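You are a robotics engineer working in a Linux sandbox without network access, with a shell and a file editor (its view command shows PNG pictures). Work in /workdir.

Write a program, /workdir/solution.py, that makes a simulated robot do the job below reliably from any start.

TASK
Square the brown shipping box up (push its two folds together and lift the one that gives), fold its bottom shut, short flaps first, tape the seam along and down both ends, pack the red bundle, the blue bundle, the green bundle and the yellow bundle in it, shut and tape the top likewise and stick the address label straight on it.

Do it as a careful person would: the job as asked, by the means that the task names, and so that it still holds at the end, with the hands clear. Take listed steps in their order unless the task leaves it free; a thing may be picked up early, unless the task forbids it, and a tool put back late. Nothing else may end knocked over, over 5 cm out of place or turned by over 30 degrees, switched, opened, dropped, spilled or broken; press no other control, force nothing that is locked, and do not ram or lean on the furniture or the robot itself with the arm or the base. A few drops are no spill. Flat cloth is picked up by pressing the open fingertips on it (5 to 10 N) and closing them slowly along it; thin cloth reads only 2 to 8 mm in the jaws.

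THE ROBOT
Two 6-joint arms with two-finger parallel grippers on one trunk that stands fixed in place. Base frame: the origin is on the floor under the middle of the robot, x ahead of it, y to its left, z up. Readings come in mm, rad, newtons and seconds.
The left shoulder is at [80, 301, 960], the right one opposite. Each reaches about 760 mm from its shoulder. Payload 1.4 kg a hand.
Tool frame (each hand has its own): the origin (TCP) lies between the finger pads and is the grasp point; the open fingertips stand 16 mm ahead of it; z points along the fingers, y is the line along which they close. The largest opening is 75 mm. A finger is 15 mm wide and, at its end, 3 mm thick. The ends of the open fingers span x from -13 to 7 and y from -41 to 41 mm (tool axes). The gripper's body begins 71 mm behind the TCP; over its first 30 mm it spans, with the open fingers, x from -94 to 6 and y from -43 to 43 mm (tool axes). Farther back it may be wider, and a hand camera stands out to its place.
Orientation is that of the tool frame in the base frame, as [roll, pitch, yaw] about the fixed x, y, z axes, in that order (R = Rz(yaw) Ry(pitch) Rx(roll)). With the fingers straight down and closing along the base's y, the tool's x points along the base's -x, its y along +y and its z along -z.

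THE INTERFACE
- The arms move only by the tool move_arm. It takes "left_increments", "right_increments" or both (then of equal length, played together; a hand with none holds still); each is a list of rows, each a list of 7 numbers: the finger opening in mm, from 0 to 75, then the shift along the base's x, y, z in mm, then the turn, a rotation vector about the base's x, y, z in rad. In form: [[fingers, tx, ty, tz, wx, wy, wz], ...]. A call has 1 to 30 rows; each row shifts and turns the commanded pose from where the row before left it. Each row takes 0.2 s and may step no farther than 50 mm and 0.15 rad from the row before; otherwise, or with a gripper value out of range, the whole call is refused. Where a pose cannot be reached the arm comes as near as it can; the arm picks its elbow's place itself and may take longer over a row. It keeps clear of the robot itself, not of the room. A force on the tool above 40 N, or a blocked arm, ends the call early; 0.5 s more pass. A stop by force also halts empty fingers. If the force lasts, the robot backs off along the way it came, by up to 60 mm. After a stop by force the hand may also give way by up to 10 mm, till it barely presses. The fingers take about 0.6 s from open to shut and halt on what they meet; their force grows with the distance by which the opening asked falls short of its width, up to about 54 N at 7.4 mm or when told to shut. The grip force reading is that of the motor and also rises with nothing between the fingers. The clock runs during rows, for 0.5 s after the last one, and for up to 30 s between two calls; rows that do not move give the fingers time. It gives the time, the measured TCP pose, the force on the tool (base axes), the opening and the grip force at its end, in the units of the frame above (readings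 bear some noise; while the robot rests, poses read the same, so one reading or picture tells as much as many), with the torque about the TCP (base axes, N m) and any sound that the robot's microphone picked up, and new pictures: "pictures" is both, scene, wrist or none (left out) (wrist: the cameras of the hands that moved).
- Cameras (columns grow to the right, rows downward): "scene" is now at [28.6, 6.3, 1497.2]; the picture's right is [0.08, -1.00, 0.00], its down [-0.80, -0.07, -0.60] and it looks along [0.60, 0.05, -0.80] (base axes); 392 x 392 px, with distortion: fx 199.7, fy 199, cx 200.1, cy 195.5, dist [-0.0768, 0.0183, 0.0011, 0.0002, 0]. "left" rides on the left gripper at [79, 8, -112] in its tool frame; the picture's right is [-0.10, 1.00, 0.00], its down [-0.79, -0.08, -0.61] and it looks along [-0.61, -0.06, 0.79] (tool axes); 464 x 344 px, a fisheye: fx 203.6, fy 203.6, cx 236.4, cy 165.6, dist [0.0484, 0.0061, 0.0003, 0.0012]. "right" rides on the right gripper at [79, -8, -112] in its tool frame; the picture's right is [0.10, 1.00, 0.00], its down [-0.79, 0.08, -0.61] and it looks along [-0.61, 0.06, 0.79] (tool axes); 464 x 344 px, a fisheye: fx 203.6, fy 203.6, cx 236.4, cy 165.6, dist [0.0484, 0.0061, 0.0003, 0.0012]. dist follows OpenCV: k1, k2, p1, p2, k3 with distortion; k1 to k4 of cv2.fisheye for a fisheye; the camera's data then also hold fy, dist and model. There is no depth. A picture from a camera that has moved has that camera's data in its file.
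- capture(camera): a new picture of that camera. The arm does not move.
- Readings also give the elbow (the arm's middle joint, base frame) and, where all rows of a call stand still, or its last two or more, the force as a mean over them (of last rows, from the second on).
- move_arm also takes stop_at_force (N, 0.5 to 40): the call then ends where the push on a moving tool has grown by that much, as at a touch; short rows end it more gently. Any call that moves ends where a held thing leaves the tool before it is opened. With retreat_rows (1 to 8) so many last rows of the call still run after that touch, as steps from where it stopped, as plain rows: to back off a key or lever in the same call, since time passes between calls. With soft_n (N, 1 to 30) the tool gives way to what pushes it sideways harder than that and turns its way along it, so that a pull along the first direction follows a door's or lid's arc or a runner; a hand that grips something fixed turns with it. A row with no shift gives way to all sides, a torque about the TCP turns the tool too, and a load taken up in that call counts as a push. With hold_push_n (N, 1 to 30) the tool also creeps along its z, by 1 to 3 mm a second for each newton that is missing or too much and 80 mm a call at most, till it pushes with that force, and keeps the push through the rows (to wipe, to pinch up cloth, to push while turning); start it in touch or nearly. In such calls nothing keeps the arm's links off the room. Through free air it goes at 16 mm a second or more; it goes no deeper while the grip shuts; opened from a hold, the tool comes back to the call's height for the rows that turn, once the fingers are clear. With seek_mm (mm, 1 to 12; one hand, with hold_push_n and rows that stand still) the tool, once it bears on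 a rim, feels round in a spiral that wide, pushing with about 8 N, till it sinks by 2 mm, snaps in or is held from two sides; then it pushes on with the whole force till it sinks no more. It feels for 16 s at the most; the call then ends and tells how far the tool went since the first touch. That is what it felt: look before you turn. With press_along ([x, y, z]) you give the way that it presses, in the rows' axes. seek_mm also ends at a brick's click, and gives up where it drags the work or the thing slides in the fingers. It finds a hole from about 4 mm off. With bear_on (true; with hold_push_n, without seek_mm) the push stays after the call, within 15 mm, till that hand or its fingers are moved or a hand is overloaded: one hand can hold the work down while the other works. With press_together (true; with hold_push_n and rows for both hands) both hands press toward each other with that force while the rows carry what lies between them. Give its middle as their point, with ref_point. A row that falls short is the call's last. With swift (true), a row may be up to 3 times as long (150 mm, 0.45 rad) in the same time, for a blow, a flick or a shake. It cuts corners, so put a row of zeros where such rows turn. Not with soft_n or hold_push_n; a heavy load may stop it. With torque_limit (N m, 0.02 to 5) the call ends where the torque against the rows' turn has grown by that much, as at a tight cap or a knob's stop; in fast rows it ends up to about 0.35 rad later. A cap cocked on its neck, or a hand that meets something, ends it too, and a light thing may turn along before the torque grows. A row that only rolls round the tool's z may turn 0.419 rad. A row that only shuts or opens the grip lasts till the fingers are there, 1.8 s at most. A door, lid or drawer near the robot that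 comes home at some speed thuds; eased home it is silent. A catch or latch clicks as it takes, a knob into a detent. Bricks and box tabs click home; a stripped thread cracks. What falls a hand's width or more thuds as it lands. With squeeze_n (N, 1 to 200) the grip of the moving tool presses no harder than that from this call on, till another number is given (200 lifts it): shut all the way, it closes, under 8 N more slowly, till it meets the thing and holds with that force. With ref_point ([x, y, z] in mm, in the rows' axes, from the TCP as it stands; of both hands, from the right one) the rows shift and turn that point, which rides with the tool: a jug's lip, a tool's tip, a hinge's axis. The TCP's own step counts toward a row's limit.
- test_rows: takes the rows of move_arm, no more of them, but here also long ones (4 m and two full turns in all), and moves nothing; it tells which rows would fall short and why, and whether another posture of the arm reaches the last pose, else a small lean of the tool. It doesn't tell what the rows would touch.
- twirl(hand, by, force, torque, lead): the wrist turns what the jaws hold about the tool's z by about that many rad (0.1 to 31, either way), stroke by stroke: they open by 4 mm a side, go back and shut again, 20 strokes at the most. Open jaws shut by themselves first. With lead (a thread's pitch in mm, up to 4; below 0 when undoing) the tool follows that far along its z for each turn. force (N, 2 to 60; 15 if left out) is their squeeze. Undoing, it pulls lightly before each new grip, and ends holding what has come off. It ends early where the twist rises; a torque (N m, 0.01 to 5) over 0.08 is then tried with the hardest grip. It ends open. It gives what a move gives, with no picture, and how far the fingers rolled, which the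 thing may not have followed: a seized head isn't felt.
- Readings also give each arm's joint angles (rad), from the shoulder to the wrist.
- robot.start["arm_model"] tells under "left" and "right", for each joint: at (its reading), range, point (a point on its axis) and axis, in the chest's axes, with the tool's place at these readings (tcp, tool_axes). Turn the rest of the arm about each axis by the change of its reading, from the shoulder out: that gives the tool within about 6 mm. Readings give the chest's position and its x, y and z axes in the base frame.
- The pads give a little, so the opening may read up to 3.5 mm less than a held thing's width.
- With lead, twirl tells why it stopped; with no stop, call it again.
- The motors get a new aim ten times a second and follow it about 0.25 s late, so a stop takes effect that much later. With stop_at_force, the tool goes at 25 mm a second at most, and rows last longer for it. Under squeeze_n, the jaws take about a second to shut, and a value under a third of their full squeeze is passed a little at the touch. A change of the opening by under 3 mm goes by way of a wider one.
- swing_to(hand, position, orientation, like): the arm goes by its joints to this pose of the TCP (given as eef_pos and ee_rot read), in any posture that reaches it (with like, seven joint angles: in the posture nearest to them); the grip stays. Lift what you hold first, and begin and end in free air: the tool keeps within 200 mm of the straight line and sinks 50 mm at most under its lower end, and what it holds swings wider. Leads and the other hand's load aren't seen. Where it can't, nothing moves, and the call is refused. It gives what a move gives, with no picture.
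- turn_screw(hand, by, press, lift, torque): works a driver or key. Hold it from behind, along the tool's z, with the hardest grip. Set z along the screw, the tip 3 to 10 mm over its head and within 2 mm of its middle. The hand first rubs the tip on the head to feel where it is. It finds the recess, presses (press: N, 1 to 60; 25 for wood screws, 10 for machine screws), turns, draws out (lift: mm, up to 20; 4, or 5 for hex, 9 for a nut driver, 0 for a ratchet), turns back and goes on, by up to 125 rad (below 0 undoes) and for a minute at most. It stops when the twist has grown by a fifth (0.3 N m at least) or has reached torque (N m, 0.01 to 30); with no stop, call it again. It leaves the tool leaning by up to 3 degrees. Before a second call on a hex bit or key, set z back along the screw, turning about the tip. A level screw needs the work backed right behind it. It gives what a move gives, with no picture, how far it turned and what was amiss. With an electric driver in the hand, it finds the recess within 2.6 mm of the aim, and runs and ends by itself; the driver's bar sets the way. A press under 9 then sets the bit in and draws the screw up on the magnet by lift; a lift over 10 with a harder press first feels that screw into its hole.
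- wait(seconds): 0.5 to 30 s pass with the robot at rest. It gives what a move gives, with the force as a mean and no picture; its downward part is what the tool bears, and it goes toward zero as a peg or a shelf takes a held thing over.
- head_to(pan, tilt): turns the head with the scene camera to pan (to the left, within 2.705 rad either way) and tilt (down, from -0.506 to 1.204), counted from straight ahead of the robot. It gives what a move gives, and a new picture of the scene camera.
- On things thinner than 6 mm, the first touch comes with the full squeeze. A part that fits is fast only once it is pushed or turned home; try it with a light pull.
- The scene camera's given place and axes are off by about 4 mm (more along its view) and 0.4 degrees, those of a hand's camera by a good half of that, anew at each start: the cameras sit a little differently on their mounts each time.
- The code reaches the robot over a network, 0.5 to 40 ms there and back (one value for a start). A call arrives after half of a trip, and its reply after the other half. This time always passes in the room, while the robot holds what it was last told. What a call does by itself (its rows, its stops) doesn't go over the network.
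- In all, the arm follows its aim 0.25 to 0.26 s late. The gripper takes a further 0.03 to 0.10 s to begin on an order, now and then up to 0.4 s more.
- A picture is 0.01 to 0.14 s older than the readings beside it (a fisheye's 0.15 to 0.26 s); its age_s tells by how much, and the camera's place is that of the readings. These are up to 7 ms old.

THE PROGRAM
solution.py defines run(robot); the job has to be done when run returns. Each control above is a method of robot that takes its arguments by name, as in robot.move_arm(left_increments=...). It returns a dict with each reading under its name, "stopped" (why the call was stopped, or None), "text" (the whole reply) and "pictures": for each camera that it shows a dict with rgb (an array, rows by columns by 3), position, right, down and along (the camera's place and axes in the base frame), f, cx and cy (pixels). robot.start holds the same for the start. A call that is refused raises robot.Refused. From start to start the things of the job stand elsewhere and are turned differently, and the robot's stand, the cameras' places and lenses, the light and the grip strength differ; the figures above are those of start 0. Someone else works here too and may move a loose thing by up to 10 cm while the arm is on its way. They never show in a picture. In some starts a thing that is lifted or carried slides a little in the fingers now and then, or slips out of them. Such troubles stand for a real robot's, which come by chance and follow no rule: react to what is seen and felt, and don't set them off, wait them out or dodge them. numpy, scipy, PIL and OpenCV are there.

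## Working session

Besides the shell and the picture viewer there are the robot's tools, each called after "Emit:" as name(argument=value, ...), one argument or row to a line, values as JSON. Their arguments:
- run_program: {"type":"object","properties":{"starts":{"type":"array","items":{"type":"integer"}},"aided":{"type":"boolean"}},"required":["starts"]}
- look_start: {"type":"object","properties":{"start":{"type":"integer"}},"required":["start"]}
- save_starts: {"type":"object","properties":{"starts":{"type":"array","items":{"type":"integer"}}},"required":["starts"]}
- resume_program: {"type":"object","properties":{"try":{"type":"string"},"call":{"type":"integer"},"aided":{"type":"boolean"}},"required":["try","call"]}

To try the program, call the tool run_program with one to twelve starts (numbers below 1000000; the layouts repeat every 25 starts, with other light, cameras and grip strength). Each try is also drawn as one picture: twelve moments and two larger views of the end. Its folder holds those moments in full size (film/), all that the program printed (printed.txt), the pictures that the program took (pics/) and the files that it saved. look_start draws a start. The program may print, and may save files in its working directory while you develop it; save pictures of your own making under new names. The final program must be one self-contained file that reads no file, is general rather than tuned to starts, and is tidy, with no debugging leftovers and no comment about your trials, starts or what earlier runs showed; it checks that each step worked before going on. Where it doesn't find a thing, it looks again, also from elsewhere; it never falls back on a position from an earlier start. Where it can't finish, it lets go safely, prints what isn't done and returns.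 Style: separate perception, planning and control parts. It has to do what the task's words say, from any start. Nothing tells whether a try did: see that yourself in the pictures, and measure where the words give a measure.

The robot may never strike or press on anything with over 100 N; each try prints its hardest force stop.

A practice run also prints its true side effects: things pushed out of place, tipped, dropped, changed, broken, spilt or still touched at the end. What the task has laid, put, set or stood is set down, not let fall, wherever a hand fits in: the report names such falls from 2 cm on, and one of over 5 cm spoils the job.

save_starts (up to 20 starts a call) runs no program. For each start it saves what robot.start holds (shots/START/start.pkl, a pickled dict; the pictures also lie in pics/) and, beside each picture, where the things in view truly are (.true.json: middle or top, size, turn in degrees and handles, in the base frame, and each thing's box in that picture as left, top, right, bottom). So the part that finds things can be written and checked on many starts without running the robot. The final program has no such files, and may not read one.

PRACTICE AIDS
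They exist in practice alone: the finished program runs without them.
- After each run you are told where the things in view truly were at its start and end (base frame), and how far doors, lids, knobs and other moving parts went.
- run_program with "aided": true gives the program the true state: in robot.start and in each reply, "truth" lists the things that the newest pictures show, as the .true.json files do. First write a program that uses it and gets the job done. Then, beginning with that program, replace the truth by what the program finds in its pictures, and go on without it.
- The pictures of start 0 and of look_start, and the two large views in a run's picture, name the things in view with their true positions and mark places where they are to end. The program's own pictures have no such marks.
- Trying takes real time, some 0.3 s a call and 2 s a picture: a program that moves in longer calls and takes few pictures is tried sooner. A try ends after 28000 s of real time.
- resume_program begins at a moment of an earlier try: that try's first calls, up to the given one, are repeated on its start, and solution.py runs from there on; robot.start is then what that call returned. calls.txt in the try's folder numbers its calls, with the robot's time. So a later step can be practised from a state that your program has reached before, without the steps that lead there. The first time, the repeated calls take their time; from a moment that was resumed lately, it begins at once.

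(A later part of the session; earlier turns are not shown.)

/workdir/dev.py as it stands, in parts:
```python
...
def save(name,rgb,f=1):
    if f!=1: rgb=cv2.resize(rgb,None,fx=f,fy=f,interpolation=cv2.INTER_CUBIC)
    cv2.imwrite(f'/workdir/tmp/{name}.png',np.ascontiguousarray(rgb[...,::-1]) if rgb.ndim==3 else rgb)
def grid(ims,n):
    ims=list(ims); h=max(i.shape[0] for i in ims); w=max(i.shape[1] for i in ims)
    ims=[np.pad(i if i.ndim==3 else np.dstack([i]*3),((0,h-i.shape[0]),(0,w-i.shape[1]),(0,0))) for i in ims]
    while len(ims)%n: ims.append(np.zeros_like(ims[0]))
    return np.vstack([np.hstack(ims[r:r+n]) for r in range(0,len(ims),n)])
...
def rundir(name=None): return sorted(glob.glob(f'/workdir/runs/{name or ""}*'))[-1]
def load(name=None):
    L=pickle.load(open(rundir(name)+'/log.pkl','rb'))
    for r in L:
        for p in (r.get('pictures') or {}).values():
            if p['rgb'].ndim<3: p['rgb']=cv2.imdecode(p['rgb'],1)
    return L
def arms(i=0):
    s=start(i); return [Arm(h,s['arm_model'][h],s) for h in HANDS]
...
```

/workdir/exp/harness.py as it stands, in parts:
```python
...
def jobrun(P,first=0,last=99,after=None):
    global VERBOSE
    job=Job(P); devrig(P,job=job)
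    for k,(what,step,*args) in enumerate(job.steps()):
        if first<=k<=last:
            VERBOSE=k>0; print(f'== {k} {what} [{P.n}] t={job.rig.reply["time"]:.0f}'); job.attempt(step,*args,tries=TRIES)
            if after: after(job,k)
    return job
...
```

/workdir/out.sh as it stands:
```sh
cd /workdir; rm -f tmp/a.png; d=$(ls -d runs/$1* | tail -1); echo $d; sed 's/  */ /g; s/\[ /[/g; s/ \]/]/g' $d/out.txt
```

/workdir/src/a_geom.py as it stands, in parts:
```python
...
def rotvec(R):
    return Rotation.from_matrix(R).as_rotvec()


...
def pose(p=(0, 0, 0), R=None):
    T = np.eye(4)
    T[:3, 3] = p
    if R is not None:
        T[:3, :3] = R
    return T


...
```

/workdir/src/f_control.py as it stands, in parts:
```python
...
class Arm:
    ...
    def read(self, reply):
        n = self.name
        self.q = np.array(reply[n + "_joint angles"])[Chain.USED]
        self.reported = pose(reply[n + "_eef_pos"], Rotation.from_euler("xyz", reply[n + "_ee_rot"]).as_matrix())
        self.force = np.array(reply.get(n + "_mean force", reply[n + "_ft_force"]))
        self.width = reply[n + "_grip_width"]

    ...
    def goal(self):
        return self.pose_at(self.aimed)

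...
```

Emit:
run_program(
  starts=[0,3,5,11],
  aided=true,
)

```text
start 0: the program ran to its end; ended at 152 s after 104 calls; force stops 0; side effects: none; picture: runs/038_start0/film.png
truly, at the start (base frame, mm): red bundle middle [516.0, 282.0, 757.0], turned -23.0 degrees; brown shipping box inside top [465.0, 60.0, 828.0], turned -90.0 degrees; blue bundle middle [388.0, 471.0, 757.0], turned 88.0 degrees; green bundle middle [700.0, 239.0, 757.0], turned 84.0 degrees; yellow bundle middle [550.0, 419.0, 757.0], turned -30.0 degrees; address label middle [569.0, -488.0, 815.0], turned -80.0 degrees; brown shipping box back bottom flap middle [416.0, -110.0, 752.0], turned to 0.0 degrees (shut 90.0, open 0.0); brown shipping box front bottom flap middle [416.0, 60.0, 742.0], turned to 0.0 degrees (shut 90.0, open 0.0); brown shipping box left bottom flap middle [420.0, 95.0, 749.0], turned to 0.0 degrees (shut 90.0, open 0.0); brown shipping box back wall middle [510.0, -110.0, 752.0], turned to 178.0 degrees (shut 90.0, open 0.0); brown shipping box left wall middle [510.0, 95.0, 749.0], turned to 2.0 degrees (shut 90.0, open 0.0); brown shipping box left top flap middle [600.0, 95.0, 749.0], turned to 0.0 degrees (shut 90.0, open 0.0); brown shipping box back top flap middle [604.0, -110.0, 752.0], turned to 0.0 degrees (shut 90.0, open 0.0); blue tape gun middle [536.0, -290.0, 769.0], turned -5.0 degrees
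truly, at the end (base frame, mm): brown shipping box middle [423.0, 52.0, 742.0], turned -89.0 degrees; red bundle middle [519.0, 531.0, 757.0], turned -2.0 degrees; blue bundle middle [388.0, 471.0, 757.0], turned 88.0 degrees; green bundle middle [700.0, 239.0, 757.0], turned 84.0 degrees; yellow bundle middle [550.0, 419.0, 757.0], turned -30.0 degrees; address label middle [569.0, -488.0, 815.0], turned -80.0 degrees; brown shipping box right wall middle [425.0, -71.0, 829.0], turned to 88.9 degrees (shut 90.0, open 0.0); brown shipping box left wall middle [420.0, 172.0, 829.0], turned to 88.9 degrees (shut 90.0, open 0.0); brown shipping box left top flap middle [510.0, 175.0, 829.0], turned to -0.3 degrees (shut 90.0, open 0.0); brown shipping box right top flap middle [515.0, -69.0, 828.0], turned to 0.7 degrees (shut 90.0, open 0.0); brown shipping box right bottom flap middle [336.0, -73.0, 828.0], turned to 0.0 degrees (shut 90.0, open 0.0); brown shipping box left bottom flap middle [330.0, 170.0, 829.0], turned to 0.0 degrees (shut 90.0, open 0.0); brown shipping box back wall middle [423.0, 49.0, 915.0], turned to 91.1 degrees (shut 90.0, open 0.0); brown shipping box back top flap middle [517.0, 51.0, 915.0], turned to 0.1 degrees (shut 90.0, open 0.0); brown shipping box back bottom flap middle [329.0, 47.0, 915.0], turned to 0.5 degrees (shut 90.0, open 0.0); blue tape gun middle [536.0, -290.0, 769.0], turned -5.0 degrees
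truly, parts that move: brown shipping box back bottom flap turns from 90 (shut) to 0 (open) degrees: 0 at the start, 0 to 0.5 on the way, 0.5 at the end; brown shipping box front bottom flap turns from 90 (shut) to 0 (open) degrees: 0 at the start, 0 to 0.2 on the way, 0.2 at the end; brown shipping box left bottom flap turns from 90 (shut) to 0 (open) degrees: 0 at the start, 0 to 0 on the way, 0 at the end; brown shipping box back wall turns from 90 (shut) to 0 (open) degrees: 178 at the start, 45 to 178 on the way, 91.1 at the end; brown shipping box left wall turns from 90 (shut) to 0 (open) degrees: 2 at the start, 2 to 135 on the way, 88.9 at the end; brown shipping box left top flap turns from 90 (shut) to 0 (open) degrees: 0 at the start, -0.3 to 0 on the way, -0.3 at the end; brown shipping box back top flap turns from 90 (shut) to 0 (open) degrees: 0 at the start, 0 to 0.1 on the way, 0.1 at the end; brown shipping box front top flap turns from 90 (shut) to 0 (open) degrees: 0 at the start, 0 to 0 on the way, 0 at the end

start 3: the program ran to its end; ended at 152 s after 98 calls; force stops 0; side effects: ct right is still touched; picture: runs/038_start3/film.png
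truly, at the start (base frame, mm): red bundle middle [430.0, 460.0, 757.0], turned -5.0 degrees; brown shipping box inside top [406.0, 252.0, 828.0], turned -81.0 degrees; blue bundle middle [467.0, 596.0, 757.0], turned -151.0 degrees; green bundle middle [678.0, 374.0, 757.0], turned -30.0 degrees; yellow bundle middle [655.0, 596.0, 757.0], turned 137.0 degrees; address label middle [406.0, -342.0, 815.0], turned -115.0 degrees; brown shipping box back bottom flap middle [384.0, 77.0, 752.0], turned to 0.0 degrees (shut 90.0, open 0.0); brown shipping box left bottom flap middle [355.0, 280.0, 749.0], turned to 0.0 degrees (shut 90.0, open 0.0); brown shipping box back wall middle [477.0, 92.0, 752.0], turned to 178.0 degrees (shut 90.0, open 0.0); brown shipping box front bottom flap middle [357.0, 244.0, 742.0], turned to 0.0 degrees (shut 90.0, open 0.0); brown shipping box left wall middle [444.0, 294.0, 749.0], turned to 2.0 degrees (shut 90.0, open 0.0); brown shipping box back top flap middle [569.0, 107.0, 752.0], turned to 0.0 degrees (shut 90.0, open 0.0); blue tape gun middle [524.0, -123.0, 769.0], turned 8.0 degrees; brown shipping box left top flap middle [533.0, 308.0, 749.0], turned to 0.0 degrees (shut 90.0, open 0.0)
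truly, at the end (base frame, mm): red bundle middle [430.0, 460.0, 757.0], turned -5.0 degrees; green bundle middle [678.0, 374.0, 757.0], turned -30.0 degrees; yellow bundle middle [655.0, 596.0, 757.0], turned 137.0 degrees; address label middle [406.0, -342.0, 815.0], turned -115.0 degrees; brown shipping box right wall middle [438.0, -153.0, 821.0], turned to 116.1 degrees (shut 90.0, open 0.0); brown shipping box right bottom flap middle [351.0, -176.0, 821.0], turned to 0.0 degrees (shut 90.0, open 0.0); brown shipping box right top flap middle [525.0, -130.0, 821.0], turned to -0.0 degrees (shut 90.0, open 0.0); brown shipping box left top flap middle [462.0, 104.0, 820.0], turned to 1.4 degrees (shut 90.0, open 0.0); brown shipping box left wall middle [375.0, 82.0, 819.0], turned to 116.1 degrees (shut 90.0, open 0.0); brown shipping box back wall middle [396.0, 1.0, 898.0], turned to 63.9 degrees (shut 90.0, open 0.0); brown shipping box back bottom flap middle [306.0, -24.0, 898.0], turned to 0.0 degrees (shut 90.0, open 0.0); brown shipping box back top flap middle [487.0, 25.0, 898.0], turned to 0.0 degrees (shut 90.0, open 0.0); brown shipping box front bottom flap middle [325.0, -96.0, 742.0], turned to 0.1 degrees (shut 90.0, open 0.0); brown shipping box front top flap middle [507.0, -48.0, 743.0], turned to 1.1 degrees (shut 90.0, open 0.0); brown shipping box left bottom flap middle [288.0, 59.0, 819.0], turned to 0.0 degrees (shut 90.0, open 0.0); label feeder middle [429.0, -353.0, 777.0], turned -115.0 degrees
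truly, parts that move: brown shipping box back bottom flap turns from 90 (shut) to 0 (open) degrees: 0 at the start, 0 to 0 on the way, 0 at the end; brown shipping box left bottom flap turns from 90 (shut) to 0 (open) degrees: 0 at the start, 0 to 0 on the way, 0 at the end; brown shipping box back wall turns from 90 (shut) to 0 (open) degrees: 178 at the start, 45 to 178 on the way, 63.9 at the end; brown shipping box front bottom flap turns from 90 (shut) to 0 (open) degrees: 0 at the start, 0 to 0.1 on the way, 0.1 at the end; brown shipping box left wall turns from 90 (shut) to 0 (open) degrees: 2 at the start, 2 to 135 on the way, 116.1 at the end; brown shipping box back top flap turns from 90 (shut) to 0 (open) degrees: 0 at the start, 0 to 0 on the way, 0 at the end; brown shipping box left top flap turns from 90 (shut) to 0 (open) degrees: 0 at the start, 0 to 1.5 on the way, 1.4 at the end; brown shipping box front top flap turns from 90 (shut) to 0 (open) degrees: 0 at the start, 0 to 1.1 on the way, 1.1 at the end

start 5: the program ran to its end; ended at 168 s after 119 calls; force stops 0; side effects: none; picture: runs/038_start5/film.png
truly, at the start (base frame, mm): brown shipping box middle [344.0, 127.0, 742.0], turned -87.0 degrees; red bundle middle [381.0, 363.0, 757.0], turned 18.0 degrees; brown shipping box inside top [300.0, 124.0, 828.0], turned -87.0 degrees; blue bundle middle [339.0, 519.0, 757.0], turned 68.0 degrees; green bundle middle [563.0, 322.0, 757.0], turned -127.0 degrees; yellow bundle middle [517.0, 492.0, 757.0], turned -91.0 degrees; address label middle [290.0, -396.0, 815.0], turned -84.0 degrees; label feeder middle [316.0, -393.0, 777.0], turned -84.0 degrees; blue tape gun middle [421.0, -229.0, 769.0],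 turned 7.0 degrees; brown shipping box right bottom flap middle [266.0, -83.0, 745.0], turned to -0.0 degrees (shut 90.0, open 0.0); brown shipping box right wall middle [356.0, -78.0, 745.0], turned to 2.0 degrees (shut 90.0, open 0.0); brown shipping box left wall middle [343.0, 162.0, 749.0], turned to 2.0 degrees (shut 90.0, open 0.0); brown shipping box left bottom flap middle [253.0, 157.0, 749.0], turned to 0.0 degrees (shut 90.0, open 0.0); brown shipping box back bottom flap middle [260.0, -48.0, 752.0], turned to 0.0 degrees (shut 90.0, open 0.0); brown shipping box back wall middle [354.0, -43.0, 752.0], turned to 178.0 degrees (shut 90.0, open 0.0); brown shipping box left top flap middle [432.0, 167.0, 749.0], turned to 0.0 degrees (shut 90.0, open 0.0)
truly, at the end (base frame, mm): brown shipping box middle [349.0, 26.0, 876.0], turned -90.0 degrees; red bundle middle [381.0, 363.0, 757.0], turned 18.0 degrees; brown shipping box inside top [436.0, 26.0, 921.0], turned -90.0 degrees; blue bundle middle [339.0, 519.0, 757.0], turned 68.0 degrees; green bundle middle [256.0, 610.0, 757.0], turned -92.0 degrees; yellow bundle middle [517.0, 492.0, 757.0], turned -91.0 degrees; address label middle [290.0, -396.0, 815.0], turned -84.0 degrees; brown shipping box right wall middle [436.0, -96.0, 876.0], turned to 89.5 degrees (shut 90.0, open 0.0); brown shipping box left wall middle [436.0, 148.0, 876.0], turned to 89.5 degrees (shut 90.0, open 0.0); brown shipping box right bottom flap middle [436.0, -96.0, 966.0], turned to -0.0 degrees (shut 90.0, open 0.0); brown shipping box left bottom flap middle [436.0, 148.0, 966.0], turned to 0.0 degrees (shut 90.0, open 0.0); brown shipping box left top flap middle [436.0, 148.0, 787.0], turned to 0.0 degrees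 (shut 90.0, open 0.0); brown shipping box right top flap middle [436.0, -96.0, 787.0], turned to -0.0 degrees (shut 90.0, open 0.0); brown shipping box back wall middle [523.0, 25.0, 876.0], turned to 90.5 degrees (shut 90.0, open 0.0); brown shipping box back bottom flap middle [523.0, 25.0, 970.0], turned to 0.0 degrees (shut 90.0, open 0.0); brown shipping box front bottom flap middle [349.0, 26.0, 970.0], turned to 0.1 degrees (shut 90.0, open 0.0)
truly, parts that move: brown shipping box right bottom flap turns from 90 (shut) to 0 (open) degrees: -0 at the start, -0 to -0 on the way, -0 at the end; brown shipping box right wall turns from 90 (shut) to 0 (open) degrees: 2 at the start, 2 to 89.5 on the way, 89.5 at the end; brown shipping box left wall turns from 90 (shut) to 0 (open) degrees: 2 at the start, 2 to 135 on the way, 89.5 at the end; brown shipping box left bottom flap turns from 90 (shut) to 0 (open) degrees: 0 at the start, 0 to 0 on the way, 0 at the end; brown shipping box back bottom flap turns from 90 (shut) to 0 (open) degrees: 0 at the start, 0 to 0 on the way, 0 at the end; brown shipping box back wall turns from 90 (shut) to 0 (open) degrees: 178 at the start, 45 to 178 on the way, 90.5 at the end; brown shipping box left top flap turns from 90 (shut) to 0 (open) degrees: 0 at the start, 0 to 0 on the way, 0 at the end; brown shipping box front bottom flap turns from 90 (shut) to 0 (open) degrees: 0 at the start, 0 to 0.1 on the way, 0.1 at the end

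start 11: the program ran to its end; ended at 163 s after 119 calls; force stops 0; side effects: none; picture: runs/038_start11/film.png
truly, at the start (base frame, mm): red bundle middle [451.0, 224.0, 757.0], turned -163.0 degrees; brown shipping box inside top [415.0, 10.0, 828.0], turned -90.0 degrees; blue bundle middle [369.0, 366.0, 757.0], turned 157.0 degrees; green bundle middle [608.0, 211.0, 757.0], turned -112.0 degrees; yellow bundle middle [552.0, 377.0, 757.0], turned 79.0 degrees; address label middle [435.0, -520.0, 815.0], turned -90.0 degrees; brown shipping box back bottom flap middle [366.0, -160.0, 752.0], turned to 0.0 degrees (shut 90.0, open 0.0); brown shipping box front bottom flap middle [366.0, 10.0, 742.0], turned to 0.0 degrees (shut 90.0, open 0.0); brown shipping box back wall middle [460.0, -160.0, 752.0], turned to 178.0 degrees (shut 90.0, open 0.0); brown shipping box left bottom flap middle [370.0, 45.0, 749.0], turned to 0.0 degrees (shut 90.0, open 0.0); brown shipping box left wall middle [460.0, 45.0, 749.0], turned to 2.0 degrees (shut 90.0, open 0.0); brown shipping box back top flap middle [554.0, -160.0, 752.0], turned to 0.0 degrees (shut 90.0, open 0.0); brown shipping box front top flap middle [554.0, 10.0, 742.0], turned to 0.0 degrees (shut 90.0, open 0.0); brown shipping box left top flap middle [550.0, 45.0, 749.0], turned to 0.0 degrees (shut 90.0, open 0.0); blue tape gun middle [474.0, -376.0, 769.0], turned 2.0 degrees
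truly, at the end (base frame, mm): brown shipping box middle [447.0, 18.0, 742.0], turned -89.0 degrees; red bundle middle [418.0, 458.0, 757.0], turned 175.0 degrees; blue bundle middle [359.0, 356.0, 757.0], turned 146.0 degrees; green bundle middle [619.0, 285.0, 757.0], turned -130.0 degrees; yellow bundle middle [552.0, 377.0, 757.0], turned 79.0 degrees; brown shipping box right wall middle [449.0, -105.0, 829.0], turned to 89.3 degrees (shut 90.0, open 0.0); brown shipping box left wall middle [445.0, 139.0, 829.0], turned to 89.3 degrees (shut 90.0, open 0.0); brown shipping box right bottom flap middle [359.0, -106.0, 828.0], turned to 0.0 degrees (shut 90.0, open 0.0); brown shipping box left bottom flap middle [355.0, 137.0, 829.0], turned to 0.0 degrees (shut 90.0, open 0.0); brown shipping box left top flap middle [535.0, 141.0, 829.0], turned to -0.0 degrees (shut 90.0, open 0.0); brown shipping box right top flap middle [539.0, -102.0, 828.0], turned to 0.8 degrees (shut 90.0, open 0.0); brown shipping box back wall middle [447.0, 16.0, 915.0], turned to 90.7 degrees (shut 90.0, open 0.0); brown shipping box back bottom flap middle [353.0, 15.0, 915.0], turned to 0.0 degrees (shut 90.0, open 0.0); brown shipping box back top flap middle [541.0, 18.0, 915.0], turned to 0.0 degrees (shut 90.0, open 0.0); brown shipping box front bottom flap middle [353.0, 16.0, 742.0], turned to 0.3 degrees (shut 90.0, open 0.0); brown shipping box front top flap middle [541.0, 20.0, 743.0], turned to 1.2 degrees (shut 90.0, open 0.0)
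truly, parts that move: brown shipping box back bottom flap turns from 90 (shut) to 0 (open) degrees: 0 at the start, 0 to 0 on the way, 0 at the end; brown shipping box front bottom flap turns from 90 (shut) to 0 (open) degrees: 0 at the start, 0 to 0.3 on the way, 0.3 at the end; brown shipping box back wall turns from 90 (shut) to 0 (open) degrees: 178 at the start, 45 to 178 on the way, 90.7 at the end; brown shipping box left bottom flap turns from 90 (shut) to 0 (open) degrees: 0 at the start, 0 to 0 on the way, 0 at the end; brown shipping box left wall turns from 90 (shut) to 0 (open) degrees: 2 at the start, 2 to 135 on the way, 89.3 at the end; brown shipping box back top flap turns from 90 (shut) to 0 (open) degrees: 0 at the start, 0 to 0 on the way, 0 at the end; brown shipping box front top flap turns from 90 (shut) to 0 (open) degrees: 0 at the start, 0 to 1.2 on the way, 1.2 at the end; brown shipping box left top flap turns from 90 (shut) to 0 (open) degrees: 0 at the start, 0 to 0 on the way, -0 at the end
```

```bash
cd /workdir && cat > outs.sh <<'E'
cd /workdir; n=${1:-$(ls runs | tail -1 | cut -c1-3)}; for d in runs/$n*; do echo "## $d"; sed 's/  */ /g; s/\[ /[/g; s/ \]/]/g' $d/out.txt | grep -v '^ [~^]*$\|stops so far\|in run$\|in main$\|in jobrun$\|in attempt$\|try: main\|jobrun(\|VERBOSE\|return step' | tail -${2:-60} | cut -c1-200; done
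E
sh outs.sh
```

```text
## runs/038_start0
== 0 looking the table over [0] t=0
== 1 making room [24] t=37
[25] see1 box [505 -26] -0 moved1 
[26] see1 gun [542 -153] -90 moved4 
[33] see2 red [512 286] 154 moved7 err[-4 4 -3] 
[49] see1 red [508 530] 172 moved6 err[-11 -1 -6] 
[50] see1 gun [547 -153] -92 moved3 
[52] see1 box [504 -26] -0 moved1 tilt0
[56] see3 box [506 -22] -1 moved4 err[-4 3 -1] tilt0
[68] see3 box [448 -20] 1 moved8 err[-4 4 0] tilt0
== 2 squaring the box up [68] t=93
[69] see1 box [450 -22] 1 moved3 err[-3 2 0] tilt0
[73] see3 box [446 -23] 1 moved4 err[-7 1 0] tilt0
[84] shear 38 lw42 tilt0
[91] shear 88 lw89 tilt0
[92] t=134.9 2: kbf=0 ktf=0 kw=91 box[459.0, 74.0, 742.0] yaw-86.0 tilt0 fbf=0 lbf=0 ltf=0 lw=89 rbf=0
== 3 standing the box bottom up [92] t=135
[93] see1 box [457 75] 6 moved1 err[-2 3 2] lw89 tilt0
[97] see3 box [456 73] 4 moved2 err[-3 1 0] lw89 tilt0
[104] t=151.7 3: kbf=0 ktf=0 kw=91 box[423.0, 52.0, 742.0] yaw-89.0 tilt0 lbf=0 ltf=-0 lw=89 rbf=0 rtf=1 rw=89
END call 104 real 156 cpu 26
## runs/038_start11
== 0 looking the table over [0] t=0
== 1 making room [24] t=36
[25] see1 box [453 -74] -0 moved2 tilt0
[31] see2 red [450 228] 17 moved5 err[-1 4 0] 
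[47] see1 red [413 459] -7 moved3 err[-5 1 -2] 
[52] see2 green [602 219] 68 moved5 err[-6 8 0] 
[64] see1 green [610 287] 50 moved7 err[-9 3 0] 
[65] see1 box [453 -73] -0 moved1 tilt0
[69] see3 box [457 -71] -0 moved5 err[-3 4 0] tilt0
[82] see3 box [442 -28] 1 moved9 err[-6 6 0] tilt0
== 2 squaring the box up [82] t=104
[83] see1 box [442 -28] 1 moved0 err[-6 6 0] tilt0
[87] see3 box [437 -27] 0 moved5 err[-11 7 -1] tilt0
[98] shear 40 lw43 tilt0
[105] shear 88 lw89 tilt0
[106] t=145.6 2: kbf=0 ktf=0 kw=91 box[456.0, 66.0, 742.0] yaw-87.0 tilt0 fbf=0 lbf=0 ltf=0 lw=89 rbf=0
== 3 standing the box bottom up [106] t=146
[107] see1 box [453 69] 3 moved0 err[-3 4 0] lw89 tilt0
[111] see3 box [450 67] 2 moved3 err[-6 2 -1] lw89 tilt0
[119] t=163.4 3: kbf=0 ktf=0 kw=91 box[447.0, 18.0, 742.0] yaw-89.0 tilt0 fbf=0 lbf=0 ltf=-0 lw=89 rbf=0 rtf=1 rw=89
END call 119 real 154 cpu 14
## runs/038_start3
== 0 looking the table over [0] t=0
== 1 making room [24] t=38
[25] see1 box [458 171] 9 moved1 
[31] see2 gun [439 -155] 7 moved6 err[-2 -1 -1] 
[44] see1 gun [532 -470] 52 moved9 
[45] see1 box [459 171] 9 moved1 
[49] see3 box [459 173] 8 moved2 err[-4 -3 -1] tilt0
[62] see3 box [443 4] -1 moved5 err[-7 -4 -1] tilt0
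== 2 squaring the box up [62] t=93
[63] see1 box [444 1] -1 moved3 err[-6 -7 -1] tilt0
[67] see3 box [443 2] -1 moved1 err[-7 -6 -1] tilt0
[78] shear 38 lw42 tilt0
[85] shear 88 lw89 tilt0
[86] t=135.0 2: kbf=0 ktf=0 kw=91 box[458.0, 101.0, 742.0] yaw-87.0 tilt0 fbf=0 lbf=0 ltf=0 lw=89 rbf=0
== 3 standing the box bottom up [86] t=135
[87] see1 box [456 97] 2 moved1 err[-2 -2 -1] lw89 tilt0
[91] see3 box [455 95] 2 moved3 err[-3 -5 -1] lw89 tilt0
[98] t=152.3 3: kbf=0 ktf=0 kw=64 fbf=0 lbf=0 ltf=1 lw=116 rbf=0 rtf=-0 rw=116
END call 98 real 148 cpu 17
## runs/038_start5
== 0 looking the table over [0] t=0
== 1 making room [24] t=35
[25] see1 box [340 39] 3 moved1 tilt0
[31] see2 gun [327 -256] 6 moved5 err[-10 3 -1] 
[44] see1 gun [391 -538] 37 moved7 err[-13 -3 1] 
[49] see2 green [559 324] 55 moved6 err[-4 2 2] 
[65] see1 green [246 612] 88 moved4 err[-10 2 0] 
[66] see1 box [339 39] 3 moved1 
[70] see3 box [342 44] 3 moved5 err[-7 2 0] tilt0
[83] see3 box [430 -13] -1 moved12 err[-8 4 0] tilt0
== 2 squaring the box up [83] t=110
[84] see1 box [431 -18] -1 moved4 err[-8 -1 0] tilt0
[88] see3 box [427 -14] -1 moved5 err[-12 3 0] tilt0
[98] shear 46 lw43 tilt0
[105] shear 88 lw89 tilt0
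[106] t=150.3 2: kbf=0 ktf=0 kw=91 box[447.0, 79.0, 742.0] yaw-89.0 tilt0 lbf=0 ltf=0 lw=89 rbf=-0 rtf=-0
== 3 standing the box bottom up [106] t=150
[107] see1 box [441 76] 1 moved1 err[-6 -2 0] lw89 tilt0
[111] see3 box [440 76] 0 moved1 err[-7 -2 -1] lw89
[119] t=168.2 3: kbf=0 kw=90 box[349.0, 26.0, 876.0] yaw-90.0 tilt90 fbf=0 lbf=0 ltf=0 lw=90 rbf=-0 rtf=-0 rw=90
END call 119 real 163 cpu 20
```

```bash
cd /workdir && cat > trace.py <<'E'
# trace.py RUN A B : hand poses, errors and forces per call
exec(open('/workdir/dev.py').read())
L=pickle.load(open(rundir(sys.argv[1])+'/log.pkl','rb')); A=arms(); I=lambda v:'('+' '.join('%.0f'%x for x in v)+')'
for r in L:
    if int(sys.argv[2])<=r['n']<=int(sys.argv[3]) and r['call'] in('move_arm','wait') and r.get('state'):
        st=pickle.loads(r['state']); o=[]
        for a in A:
            if a.name+'_increments' in r['kw'] or r['call']=='wait':
                a.__dict__.update({k:v for k,v in st[a.name].items() if k!='held'}); a.read(r)
                o.append(f"{a.name[0]}{I(a.pose[:3,3])} e{I((a.pose-a.goal)[:3,3])} r{I(rotvec(a.pose[:3,:3]@a.goal[:3,:3].T)*57.3)} P{I(a.pushing)} F{I(a.force)} w{a.width:.0f}"+(f' q{I(np.degrees(a.q))}' if len(sys.argv)>4 else ''))
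        print(r['n'],f"t{r['time']:.0f}",*o,r.get('heard') or '')
E
for s in 0 3 5; do python3 trace.py 038_start$s $((s==0?97:s==3?91:111)) 200 q; done; ls runs/038_start0/film; python3 - <<'E'
exec(open('/workdir/dev.py').read())
ims=[cv2.imread(f)[...,::-1] for s in(0,3) for f in sorted(glob.glob(f'runs/038_start{s}/film/*.png'))[-3:]]
print([i.shape for i in ims]); save('a',grid([cv2.resize(i,(440,330)) for i in ims],3))
E
```

```text
98 t140 l(447 250 831) e(5 2 1) r(1 -1 0) P(0 0 0) F(-2 -1 1) w60 q(-19 52 130 -69 16 82) r(458 -103 826) e(-4 -0 -5) r(-0 1 1) P(0 0 0) F(1 1 -3) w60 q(6 50 129 -65 41 89) 
99 t141 l(445 248 829) e(2 0 -0) r(0 -0 -0) P(0 0 0) F(-0 0 0) w60 q(-19 52 130 -67 15 81) r(462 -103 831) e(0 -1 -0) r(0 0 -0) P(0 0 0) F(2 -1 -3) w60 q(6 49 129 -67 42 89) 
100 t143 l(441 213 828) e(-3 -1 -2) r(-0 1 -1) P(0 0 0) F(-0 1 2) w60 q(-13 53 133 -78 20 89) r(461 -68 836) e(1 -1 5) r(0 -1 -0) P(0 0 0) F(-2 -1 4) w60 q(11 49 129 -69 47 92) 
101 t149 l(444 193 892) e(4 -3 12) r(-3 -1 1) P(0 -6 0) F(-4 5 4) w60 q(-9 48 90 68 31 79) r(450 -82 900) e(8 3 18) r(4 -2 -1) P(-0 6 -0) F(-4 -4 4) w60 q(7 47 82 64 33 99) 
102 t151 l(440 195 882) e(0 -1 2) r(-0 0 0) P(0 0 0) F(-2 -0 1) w60 q(-9 49 89 68 33 79) r(447 -86 890) e(6 -1 8) r(2 -1 -1) P(0 0 0) F(-1 -0 1) w60 q(7 48 82 64 35 99) 
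103 t152 l(441 231 880) e(2 -0 1) r(-0 -1 0) P(0 0 0) F(-3 -2 1) w60 q(-14 52 85 75 36 72) r(442 -120 882) e(1 0 -0) r(0 -0 -0) P(0 0 0) F(-5 1 0) w60 q(3 49 81 70 38 92) 
92 t141 l(446 271 830) e(2 1 -1) r(-0 -0 -0) P(0 0 0) F(-2 0 2) w60 q(-22 44 133 -47 23 69) r(452 -80 827) e(-2 -1 -5) r(-0 1 0) P(0 0 0) F(1 -1 0) w60 q(12 47 134 -67 56 92) 
93 t142 l(446 270 831) e(2 1 -1) r(-0 -0 -0) P(0 0 0) F(-1 0 2) w60 q(-22 44 133 -47 23 69) r(454 -80 832) e(-0 -1 -1) r(0 -0 0) P(0 0 0) F(2 0 0) w60 q(12 47 134 -68 56 92) 
94 t143 l(444 234 830) e(-1 -1 -1) r(-0 0 -0) P(0 0 0) F(-0 2 2) w60 q(-16 44 137 -58 28 77) r(453 -44 835) e(0 -0 3) r(0 -1 -0) P(0 0 0) F(-1 -2 2) w60 q(18 47 132 -69 62 94) 
95 t150 l(419 156 882) e(-3 -9 -0) r(-1 -0 -1) P(0 -6 -0) F(-5 1 -1) w60 q(-2 45 90 71 41 84) r(428 -96 905) e(5 18 20) r(7 -2 -1) P(-0 6 0) F(-4 -0 3) w60 q(6 46 79 74 37 93) 
96 t151 l(420 164 879) e(-2 -1 -4) r(1 0 -1) P(0 0 0) F(-5 -1 0) w60 q(-3 45 90 71 43 85) r(428 -112 895) e(5 2 10) r(3 -1 -0) P(0 0 0) F(-4 1 2) w60 q(5 47 78 75 41 93) 
97 t152 l(423 200 881) e(2 -0 -1) r(-0 -0 1) P(0 0 0) F(-4 -1 1) w60 q(-8 46 88 76 44 79) r(424 -149 884) e(1 0 -1) r(1 -0 -0) P(0 0 0) F(-4 2 0) w60 q(1 48 78 79 45 88) 
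112 t156 l(437 254 831) e(3 3 0) r(-0 -0 0) P(0 0 0) F(-1 -1 2) w60 q(-21 50 132 -66 19 80) r(436 -100 830) e(0 -1 -1) r(0 0 0) P(0 0 0) F(1 0 1) w60 q(10 49 136 -76 51 93) 
113 t157 l(436 252 830) e(1 1 -0) r(-0 0 -0) P(0 0 0) F(-1 -0 2) w60 q(-20 50 132 -66 19 80) 
114 t158 l(434 215 828) e(-1 -1 -2) r(-0 0 -0) P(0 0 0) F(-0 2 2) w60 q(-14 52 135 -76 24 86) r(437 -64 833) e(1 -0 1) r(0 -1 0) P(0 0 0) F(-1 -1 2) w60 q(16 49 135 -77 56 95) 
115 t165 l(434 161 881) e(-2 -4 -1) r(-1 0 -0) P(-0 -6 0) F(-5 4 1) w60 q(-4 46 86 69 39 87) r(438 -112 881) e(1 3 -1) r(1 -1 0) P(0 6 -0) F(-4 -3 1) w60 q(6 47 85 64 40 96) 
116 t166 l(434 161 881) e(-3 -4 -1) r(-0 1 -0) P(-0 -6 0) F(-5 4 -0) w60 q(-4 46 86 69 39 87) r(437 -112 881) e(-0 3 -1) r(1 -1 0) P(0 6 -0) F(-5 -4 0) w60 q(6 47 85 65 40 96) 
117 t167 l(436 163 881) e(-1 -2 -1) r(-0 0 0) P(0 0 0) F(-4 -0 1) w60 q(-4 46 86 69 39 87) r(437 -115 881) e(0 0 -1) r(1 -0 -0) P(0 0 0) F(-3 0 1) w60 q(5 47 85 65 40 96) 
118 t168 l(440 200 881) e(3 -0 -1) r(-0 -0 1) P(0 0 0) F(-4 -2 0) w60 q(-9 48 82 75 41 81) r(437 -149 883) e(0 1 1) r(1 -0 -1) P(0 0 0) F(-5 1 1) w60 q(1 47 84 71 42 89) 
00_0s.png
01_21s.png
02_38s.png
03_39s.png
04_50s.png
05_71s.png
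06_77s.png
07_93s.png
08_102s.png
09_128s.png
10_135s.png
11_152s.png
[(400, 640, 3), (400, 640, 3), (400, 640, 3), (400, 640, 3), (400, 640, 3), (400, 640, 3)]
```

View /workdir/tmp/a.png

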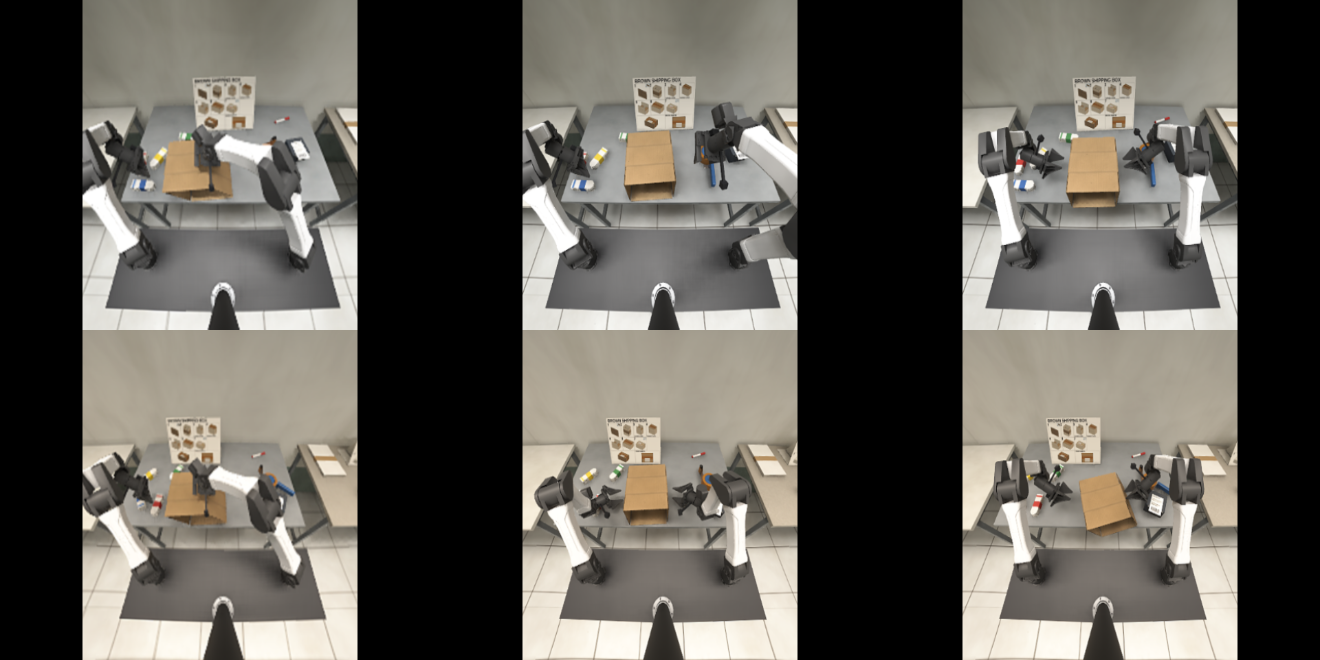

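```bash
cd /workdir && cat exp/e14.py exp/e15.py exp/e16.py exp/e18.py; sh out.sh 021 | cut -c1-210; sh out.sh 024 | cut -c1-200 | head -24
```

```text
def main(P):
    g=devrig(P,6); L,R=g.left,g.right; A=(L,R)
    B=pose((436,0,923),rz(1))
    def hand(a,ang,r=72):
        s=a.side; d=vec(0,-s*math.sin(rad(ang)),math.cos(rad(ang))); n=vec(0,s*math.cos(rad(ang)),math.sin(rad(ang)))
        return B@placed(vec(0,122*s,0)+r*d+2*n,rz(-90*s)@ry(-np.interp(ang,[0,90,135],[60,42,35]))@DOWN,(np.interp(ang,[30,50],[-13,6]),0,16))
    for a in A: a.grip=0
    g.move({a:hand(a,-15) for a in A}); g.settle(L,R); a0=-15
    for top in (10,25,40,55,70,85,100,115,130,100,80,60,40,20):
        g.move({a:[hand(a,x) for x in np.linspace(a0,top,4)[1:]] for a in A},12,rest=2); a0=top; snap(str(top))
        print('      ',*[f'e{a.pose[:3,3]-a.goal[:3,3]} F{a.force}' for a in A])
def main(P):
    g=devrig(P,6); L,R=g.left,g.right; A=(L,R)
    B=pose((442,3,923),rz(0))
    def hand(a,ang,r=66):
        s=a.side; d=vec(0,-s*math.sin(rad(ang)),math.cos(rad(ang))); n=vec(0,s*math.cos(rad(ang)),math.sin(rad(ang)))
        return B@placed(vec(0,122*s,0)+r*d+2*n,rz(-90*s)@ry(-np.interp(ang,[0,90,135],[60,42,25]))@DOWN,(np.interp(ang,[30,50],[-13,6]),0,16))
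    a0=20
    for top,wait in ((110,0),(50,0),(110,20),(50,0),(50,10),(130,0),(50,0),(145,0),(50,0),(145,20),(50,0),(145,0),(50,0),(145,0),(50,0),(50,20)):
        g.move({a:[hand(a,x) for x in np.linspace(a0,top,7)[1:]] for a in A},15,rest=2); a0=top
        if wait: g.note(P.wait(seconds=wait))
        snap(f'{top} w{wait}')
        if top>60: print('      ',*[f'e{a.pose[:3,3]-a.goal[:3,3]} F{a.force}' for a in A])
def main(P):
    g=devrig(P,6); L,R=g.left,g.right; A=(L,R)
    def B(y): return pose((442+10*y/90,3,927),rz(y))
    grasp=pose((87,102,60),rz(-90)@ry(-60)@DOWN)
    g.move({a:shifted(a.goal,(0,a.side*70,10)) for a in A}); L.grip=40
    g.swing({L:B(0)@grasp@pose((0,0,-60)),R:pose((350,-330,950),rz(40)@ry(-30)@DOWN)}); g.settle(L)
    g.move({L:B(0)@grasp},15); g.jaws({L:0},rows=4); where(); snap('pinch','scene','left')
    g.move({L:[B(y)@grasp for y in range(10,91,10)]},20,rest=2); where(); snap('turned')
    g.jaws({L:40}); g.move({L:L.goal@pose((0,0,-60))}); snap('free')
    T=P.truth; c=(vec(*T['left wall']['centre'])+T['right wall']['centre'])/2; d=vec(*T['left wall']['centre'])-T['right wall']['centre']
    C=pose((c[0],c[1],927),rz(wrap(deg(math.atan2(d[1],d[0])),180))); print(C)
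    def hand(a,ang,r=68):
        s=a.side; d=vec(0,-s*math.sin(rad(ang)),math.cos(rad(ang))); n=vec(0,s*math.cos(rad(ang)),math.sin(rad(ang)))
        return C@placed(vec(0,87*s,0)+r*d+2*n,rz(-90*s)@ry(-np.interp(ang,[0,90],[60,50]))@DOWN,(np.interp(ang,[30,50],[-13,6]),0,16))
    for a in A: a.grip=0
    g.move({L:shifted(L.goal,(0,120,0))})
    g.swing({a:shifted(hand(a,-15),(0,a.side*30,0)) for a in A}); g.move({a:hand(a,-15) for a in A}); g.settle(L,R); a0=-15
    for top in (10,25,40,55,70,90,70,50,30):
        g.move({a:[hand(a,x) for x in np.linspace(a0,top,4)[1:]] for a in A},12,rest=2); a0=top; snap(str(top))
        print('      ',*[f'e{a.pose[:3,3]-a.goal[:3,3]} F{a.force}' for a in A])
def main(P):
    g=devrig(P,6); L,R=g.left,g.right; A=(L,R)
    def B(y): return pose((442+10*y/90,3,927),rz(y))
    grasp=pose((87,102,64),rz(-90)@ry(-60)@DOWN)
    g.move({a:shifted(a.goal,(0,a.side*70,10)) for a in A}); L.grip=40
    g.swing({L:B(0)@grasp@pose((0,0,-60)),R:pose((350,-330,950),rz(40)@ry(-30)@DOWN)}); g.settle(L)
    g.move({L:B(0)@grasp},15); g.jaws({L:0},rows=4)
    g.move({L:[B(y)@grasp for y in range(10,91,10)]},20,rest=2)
    g.jaws({L:40}); g.move({L:L.goal@pose((0,0,-60))}); g.move({L:shifted(L.goal,(0,120,0))}); snap('free')
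    c,yaw=boxpose(); C=pose((c[0],c[1],927),rz(yaw))
    def hand(a,ang,r=68):
        s=a.side; d=vec(0,-s*math.sin(rad(ang)),math.cos(rad(ang))); n=vec(0,s*math.cos(rad(ang)),math.sin(rad(ang)))
        return C@placed(vec(0,87*s,0)+r*d+2*n,rz(-75*s)@ry(-np.interp(ang,[0,90],[60,50]))@DOWN,(np.interp(ang,[30,50],[-13,6]),0,16))
    for a in A: a.grip=0
    g.swing({a:shifted(hand(a,-15),(0,a.side*30,0)) for a in A}); g.move({a:hand(a,-15) for a in A}); g.settle(L,R); a0=-15
    for top in (25,40,55,70,90,100,70,50,30):
        g.move({a:[hand(a,x) for x in np.linspace(a0,top,4)[1:]] for a in A},12,rest=2); a0=top; snap(str(top))
        print('      ',*[f'e{a.pose[:3,3]-a.goal[:3,3]} F{a.force}' for a in A])
runs/021_start6
[100] t=122.1 110 w0: kbf=0 kw=92 box[355.0, 5.0, 876.0] yaw-90.0 tilt90 fbf=1 ftf=0 lbf=102 ltf=1 lw=88 rbf=107 rtf=-0 rw=88
 e[-1.8 -3.7 8.5] F[-3.8 1.5 0.9] e[-2.3 6.3 4.6] F[-4.4 -1.4 0.6]
[102] t=124.3 50 w0: kbf=0 kw=92 box[355.0, 5.0, 876.0] yaw-90.0 tilt90 fbf=1 lbf=62 ltf=1 lw=88 rbf=65 rtf=-0 rw=88
[105] t=147.1 110 w20: kbf=0 kw=92 box[355.0, 5.0, 876.0] yaw-90.0 tilt90 fbf=1 ftf=0 lbf=101 ltf=1 lw=88 rbf=108 rtf=-0 rw=88
 e[1.3 -4.7 9.6] F[-3.8 1.6 0.8] e[-1.6 7. 4.1] F[-3.7 -1.2 0.8]
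[107] t=149.3 50 w0: kbf=0 kw=92 box[355.0, 5.0, 876.0] yaw-90.0 tilt90 fbf=1 lbf=62 ltf=1 lw=88 rbf=65 rtf=-0 rw=88
[110] t=162.1 50 w10: kbf=0 kw=92 box[355.0, 5.0, 876.0] yaw-90.0 tilt90 fbf=1 lbf=62 ltf=1 lw=88 rbf=65 rtf=-0 rw=88
[112] t=165.5 130 w0: kbf=0 kw=92 box[355.0, 5.0, 876.0] yaw-90.0 tilt90 fbf=1 ftf=0 lbf=117 ltf=1 lw=88 rbf=122 rtf=-0 rw=88
 e[2. -8.9 11.4] F[-4.8 1.1 1.] e[-1.2 11.2 6.4] F[-3.6 -0.8 1.1]
[114] t=169.0 50 w0: kbf=0 kw=92 box[355.0, 5.0, 876.0] yaw-90.0 tilt90 fbf=1 lbf=65 ltf=1 lw=88 rbf=69 rtf=-0 rw=88
[116] t=172.4 145 w0: kbf=0 kw=92 box[355.0, 6.0, 876.0] yaw-90.0 tilt90 fbf=1 ftf=0 lbf=130 ltf=1 lw=88 rbf=137 rtf=-0 rw=88
 e[2.9 -11.6 9.1] F[0.1 -1.8 3.6] e[-0.7 11.5 4.1] F[-0.1 1.9 3.1]
[118] t=175.8 50 w0: kbf=0 kw=92 box[355.0, 6.0, 876.0] yaw-90.0 tilt90 fbf=1 lbf=73 ltf=1 lw=88 rbf=75 rtf=-0 rw=88
[121] t=199.8 145 w20: kbf=0 kw=92 box[355.0, 6.0, 876.0] yaw-90.0 tilt90 fbf=1 ftf=0 lbf=134 ltf=1 lw=88 rbf=139 rtf=-0 rw=88
 e[2.6 -8. 5.7] F[-0.6 -1.4 2.8] e[-0.6 8.8 2.7] F[-0.5 1.6 2.8]
[123] t=203.2 50 w0: kbf=0 kw=92 box[355.0, 6.0, 876.0] yaw-90.0 tilt90 fbf=1 lbf=81 ltf=1 lw=88 rbf=84 rtf=-0 rw=88
[125] t=206.7 145 w0: kbf=0 kw=92 box[355.0, 6.0, 876.0] yaw-90.0 tilt90 fbf=1 ftf=0 lbf=132 ltf=1 lw=88 rbf=140 rtf=-0 rw=88
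 e[2.5 -8.6 8.2] F[0. -1.6 3.] e[-2.5 9.5 1.3] F[-0.4 1.7 2.6]
[127] t=210.2 50 w0: kbf=0 kw=92 box[355.0, 6.0, 876.0] yaw-90.0 tilt90 fbf=1 lbf=81 ltf=1 lw=88 rbf=85 rtf=-0 rw=88
[129] t=213.6 145 w0: kbf=0 kw=92 box[355.0, 6.0, 876.0] yaw-90.0 tilt90 fbf=1 ftf=0 lbf=132 ltf=1 lw=88 rbf=138 rtf=-0 rw=88
 e[3.1 -9. 7.6] F[0.4 -1.4 3.1] e[-2.7 10. 3.7] F[0.1 1.7 2.8]
[131] t=217.0 50 w0: kbf=0 kw=92 box[355.0, 6.0, 876.0] yaw-90.0 tilt90 fbf=1 lbf=82 ltf=1 lw=88 rbf=85 rtf=-0 rw=88
[134] t=239.8 50 w20: kbf=0 kw=92 box[355.0, 6.0, 876.0] yaw-90.0 tilt90 fbf=1 lbf=82 ltf=1 lw=88 rbf=85 rtf=-0 rw=88
END call 134 real 94 cpu 1
runs/024_start6
[145] t=256.9 free: kbf=1 ktf=1 kw=92 box[438.0, -89.0, 876.0] yaw-1.0 tilt90 fbf=1 ftf=0 lbf=81 lw=88
[151] t=265.3 25: kbf=8 ktf=1 kw=91 box[445.0, -90.0, 876.0] yaw-3.0 tilt90 fbf=7 ftf=0 lbf=81 lw=89 rbf=85 rw=89
 e[6.3 15.1 0.9] F[-4.1 5.7 -0.7] e[5.4 -15. 3.4] F[-5. -5.4 -0.7]
[153] t=266.9 40: kbf=18 ktf=1 kw=90 box[456.0, -90.0, 876.0] yaw-3.0 tilt90 fbf=15 ftf=0 lbf=82 lw=90 rbf=84 rw=90
 e[12.4 25.6 0.5] F[-4.5 9.4 -0.] e[13.7 -25.4 3.2] F[-4.2 -8.6 0.1]
[155] t=268.5 55: kbf=20 ktf=1 kw=90 box[466.0, -89.0, 876.0] yaw-3.0 tilt90 fbf=17 ftf=0 lbf=82 lw=90 rbf=84 rw=90
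 e[19.8 41. 5.4] F[-5.1 13.3 2.3] e[20.7 -39.3 7.3] F[-4.9 -14.1 3.]
[157] t=270.1 70: kbf=22 ktf=1 kw=90 box[474.0, -88.0, 876.0] yaw-3.0 tilt90 fbf=19 ftf=0 lbf=82 lw=90 rbf=84 rw=90
 e[27.1 47.3 19.2] F[-5.8 16.5 7.1] e[28.5 -45.3 22.5] F[-5.9 -16.6 7.4]
[159] t=271.7 90: kbf=26 ktf=1 kw=90 box[491.0, -88.0, 876.0] yaw-2.0 tilt90 fbf=23 ftf=0 lbf=84 lw=90 rbf=85 rw=90
 e[40.4 47.7 38.9] F[-4.2 17.4 12.7] e[43. -45.9 41.3] F[-3.4 -17.4 13.2]
[161] t=273.3 100: kbf=65 ktf=0 kw=90 box[493.0, -89.0, 876.0] yaw-2.0 tilt90 fbf=60 ftf=0 lbf=88 lw=90 rbf=88 rw=90
 e[41.7 24.1 29.6] F[1.6 7.5 7.6] e[46.9 -23.1 35.2] F[2. -7.1 7.8]
[163] t=274.9 70: kbf=59 ktf=0 kw=91 box[466.0, -87.0, 876.0] yaw-3.0 tilt90 fbf=53 ftf=0 lbf=88 lw=89 rbf=88 rw=89
 e[17.8 17.8 7.5] F[-0.3 3.7 -0.3] e[21. -17.8 9.5] F[0.3 -3.9 0.1]
[165] t=276.5 50: kbf=46 ktf=1 kw=91 box[455.0, -85.0, 876.0] yaw-3.0 tilt90 fbf=39 ftf=1 lbf=87 lw=89 rbf=88 rw=89
 e[9.1 8.7 4.2] F[1.3 0.9 -0.7] e[10. -8.4 4.1] F[1.3 -0.8 -0.7]
[167] t=278.3 30: kbf=33 ktf=1 kw=91 box[451.0, -86.0, 876.0] yaw-3.0 tilt90 fbf=29 ftf=1 lbf=86 lw=89 rbf=86 rw=89
 e[3.6 1.3 4.7] F[3.9 -1.3 1.2] e[3.9 0. 4.3] F[3.6 1.7 0.7]
END call 167 real 48 cpu 1
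```

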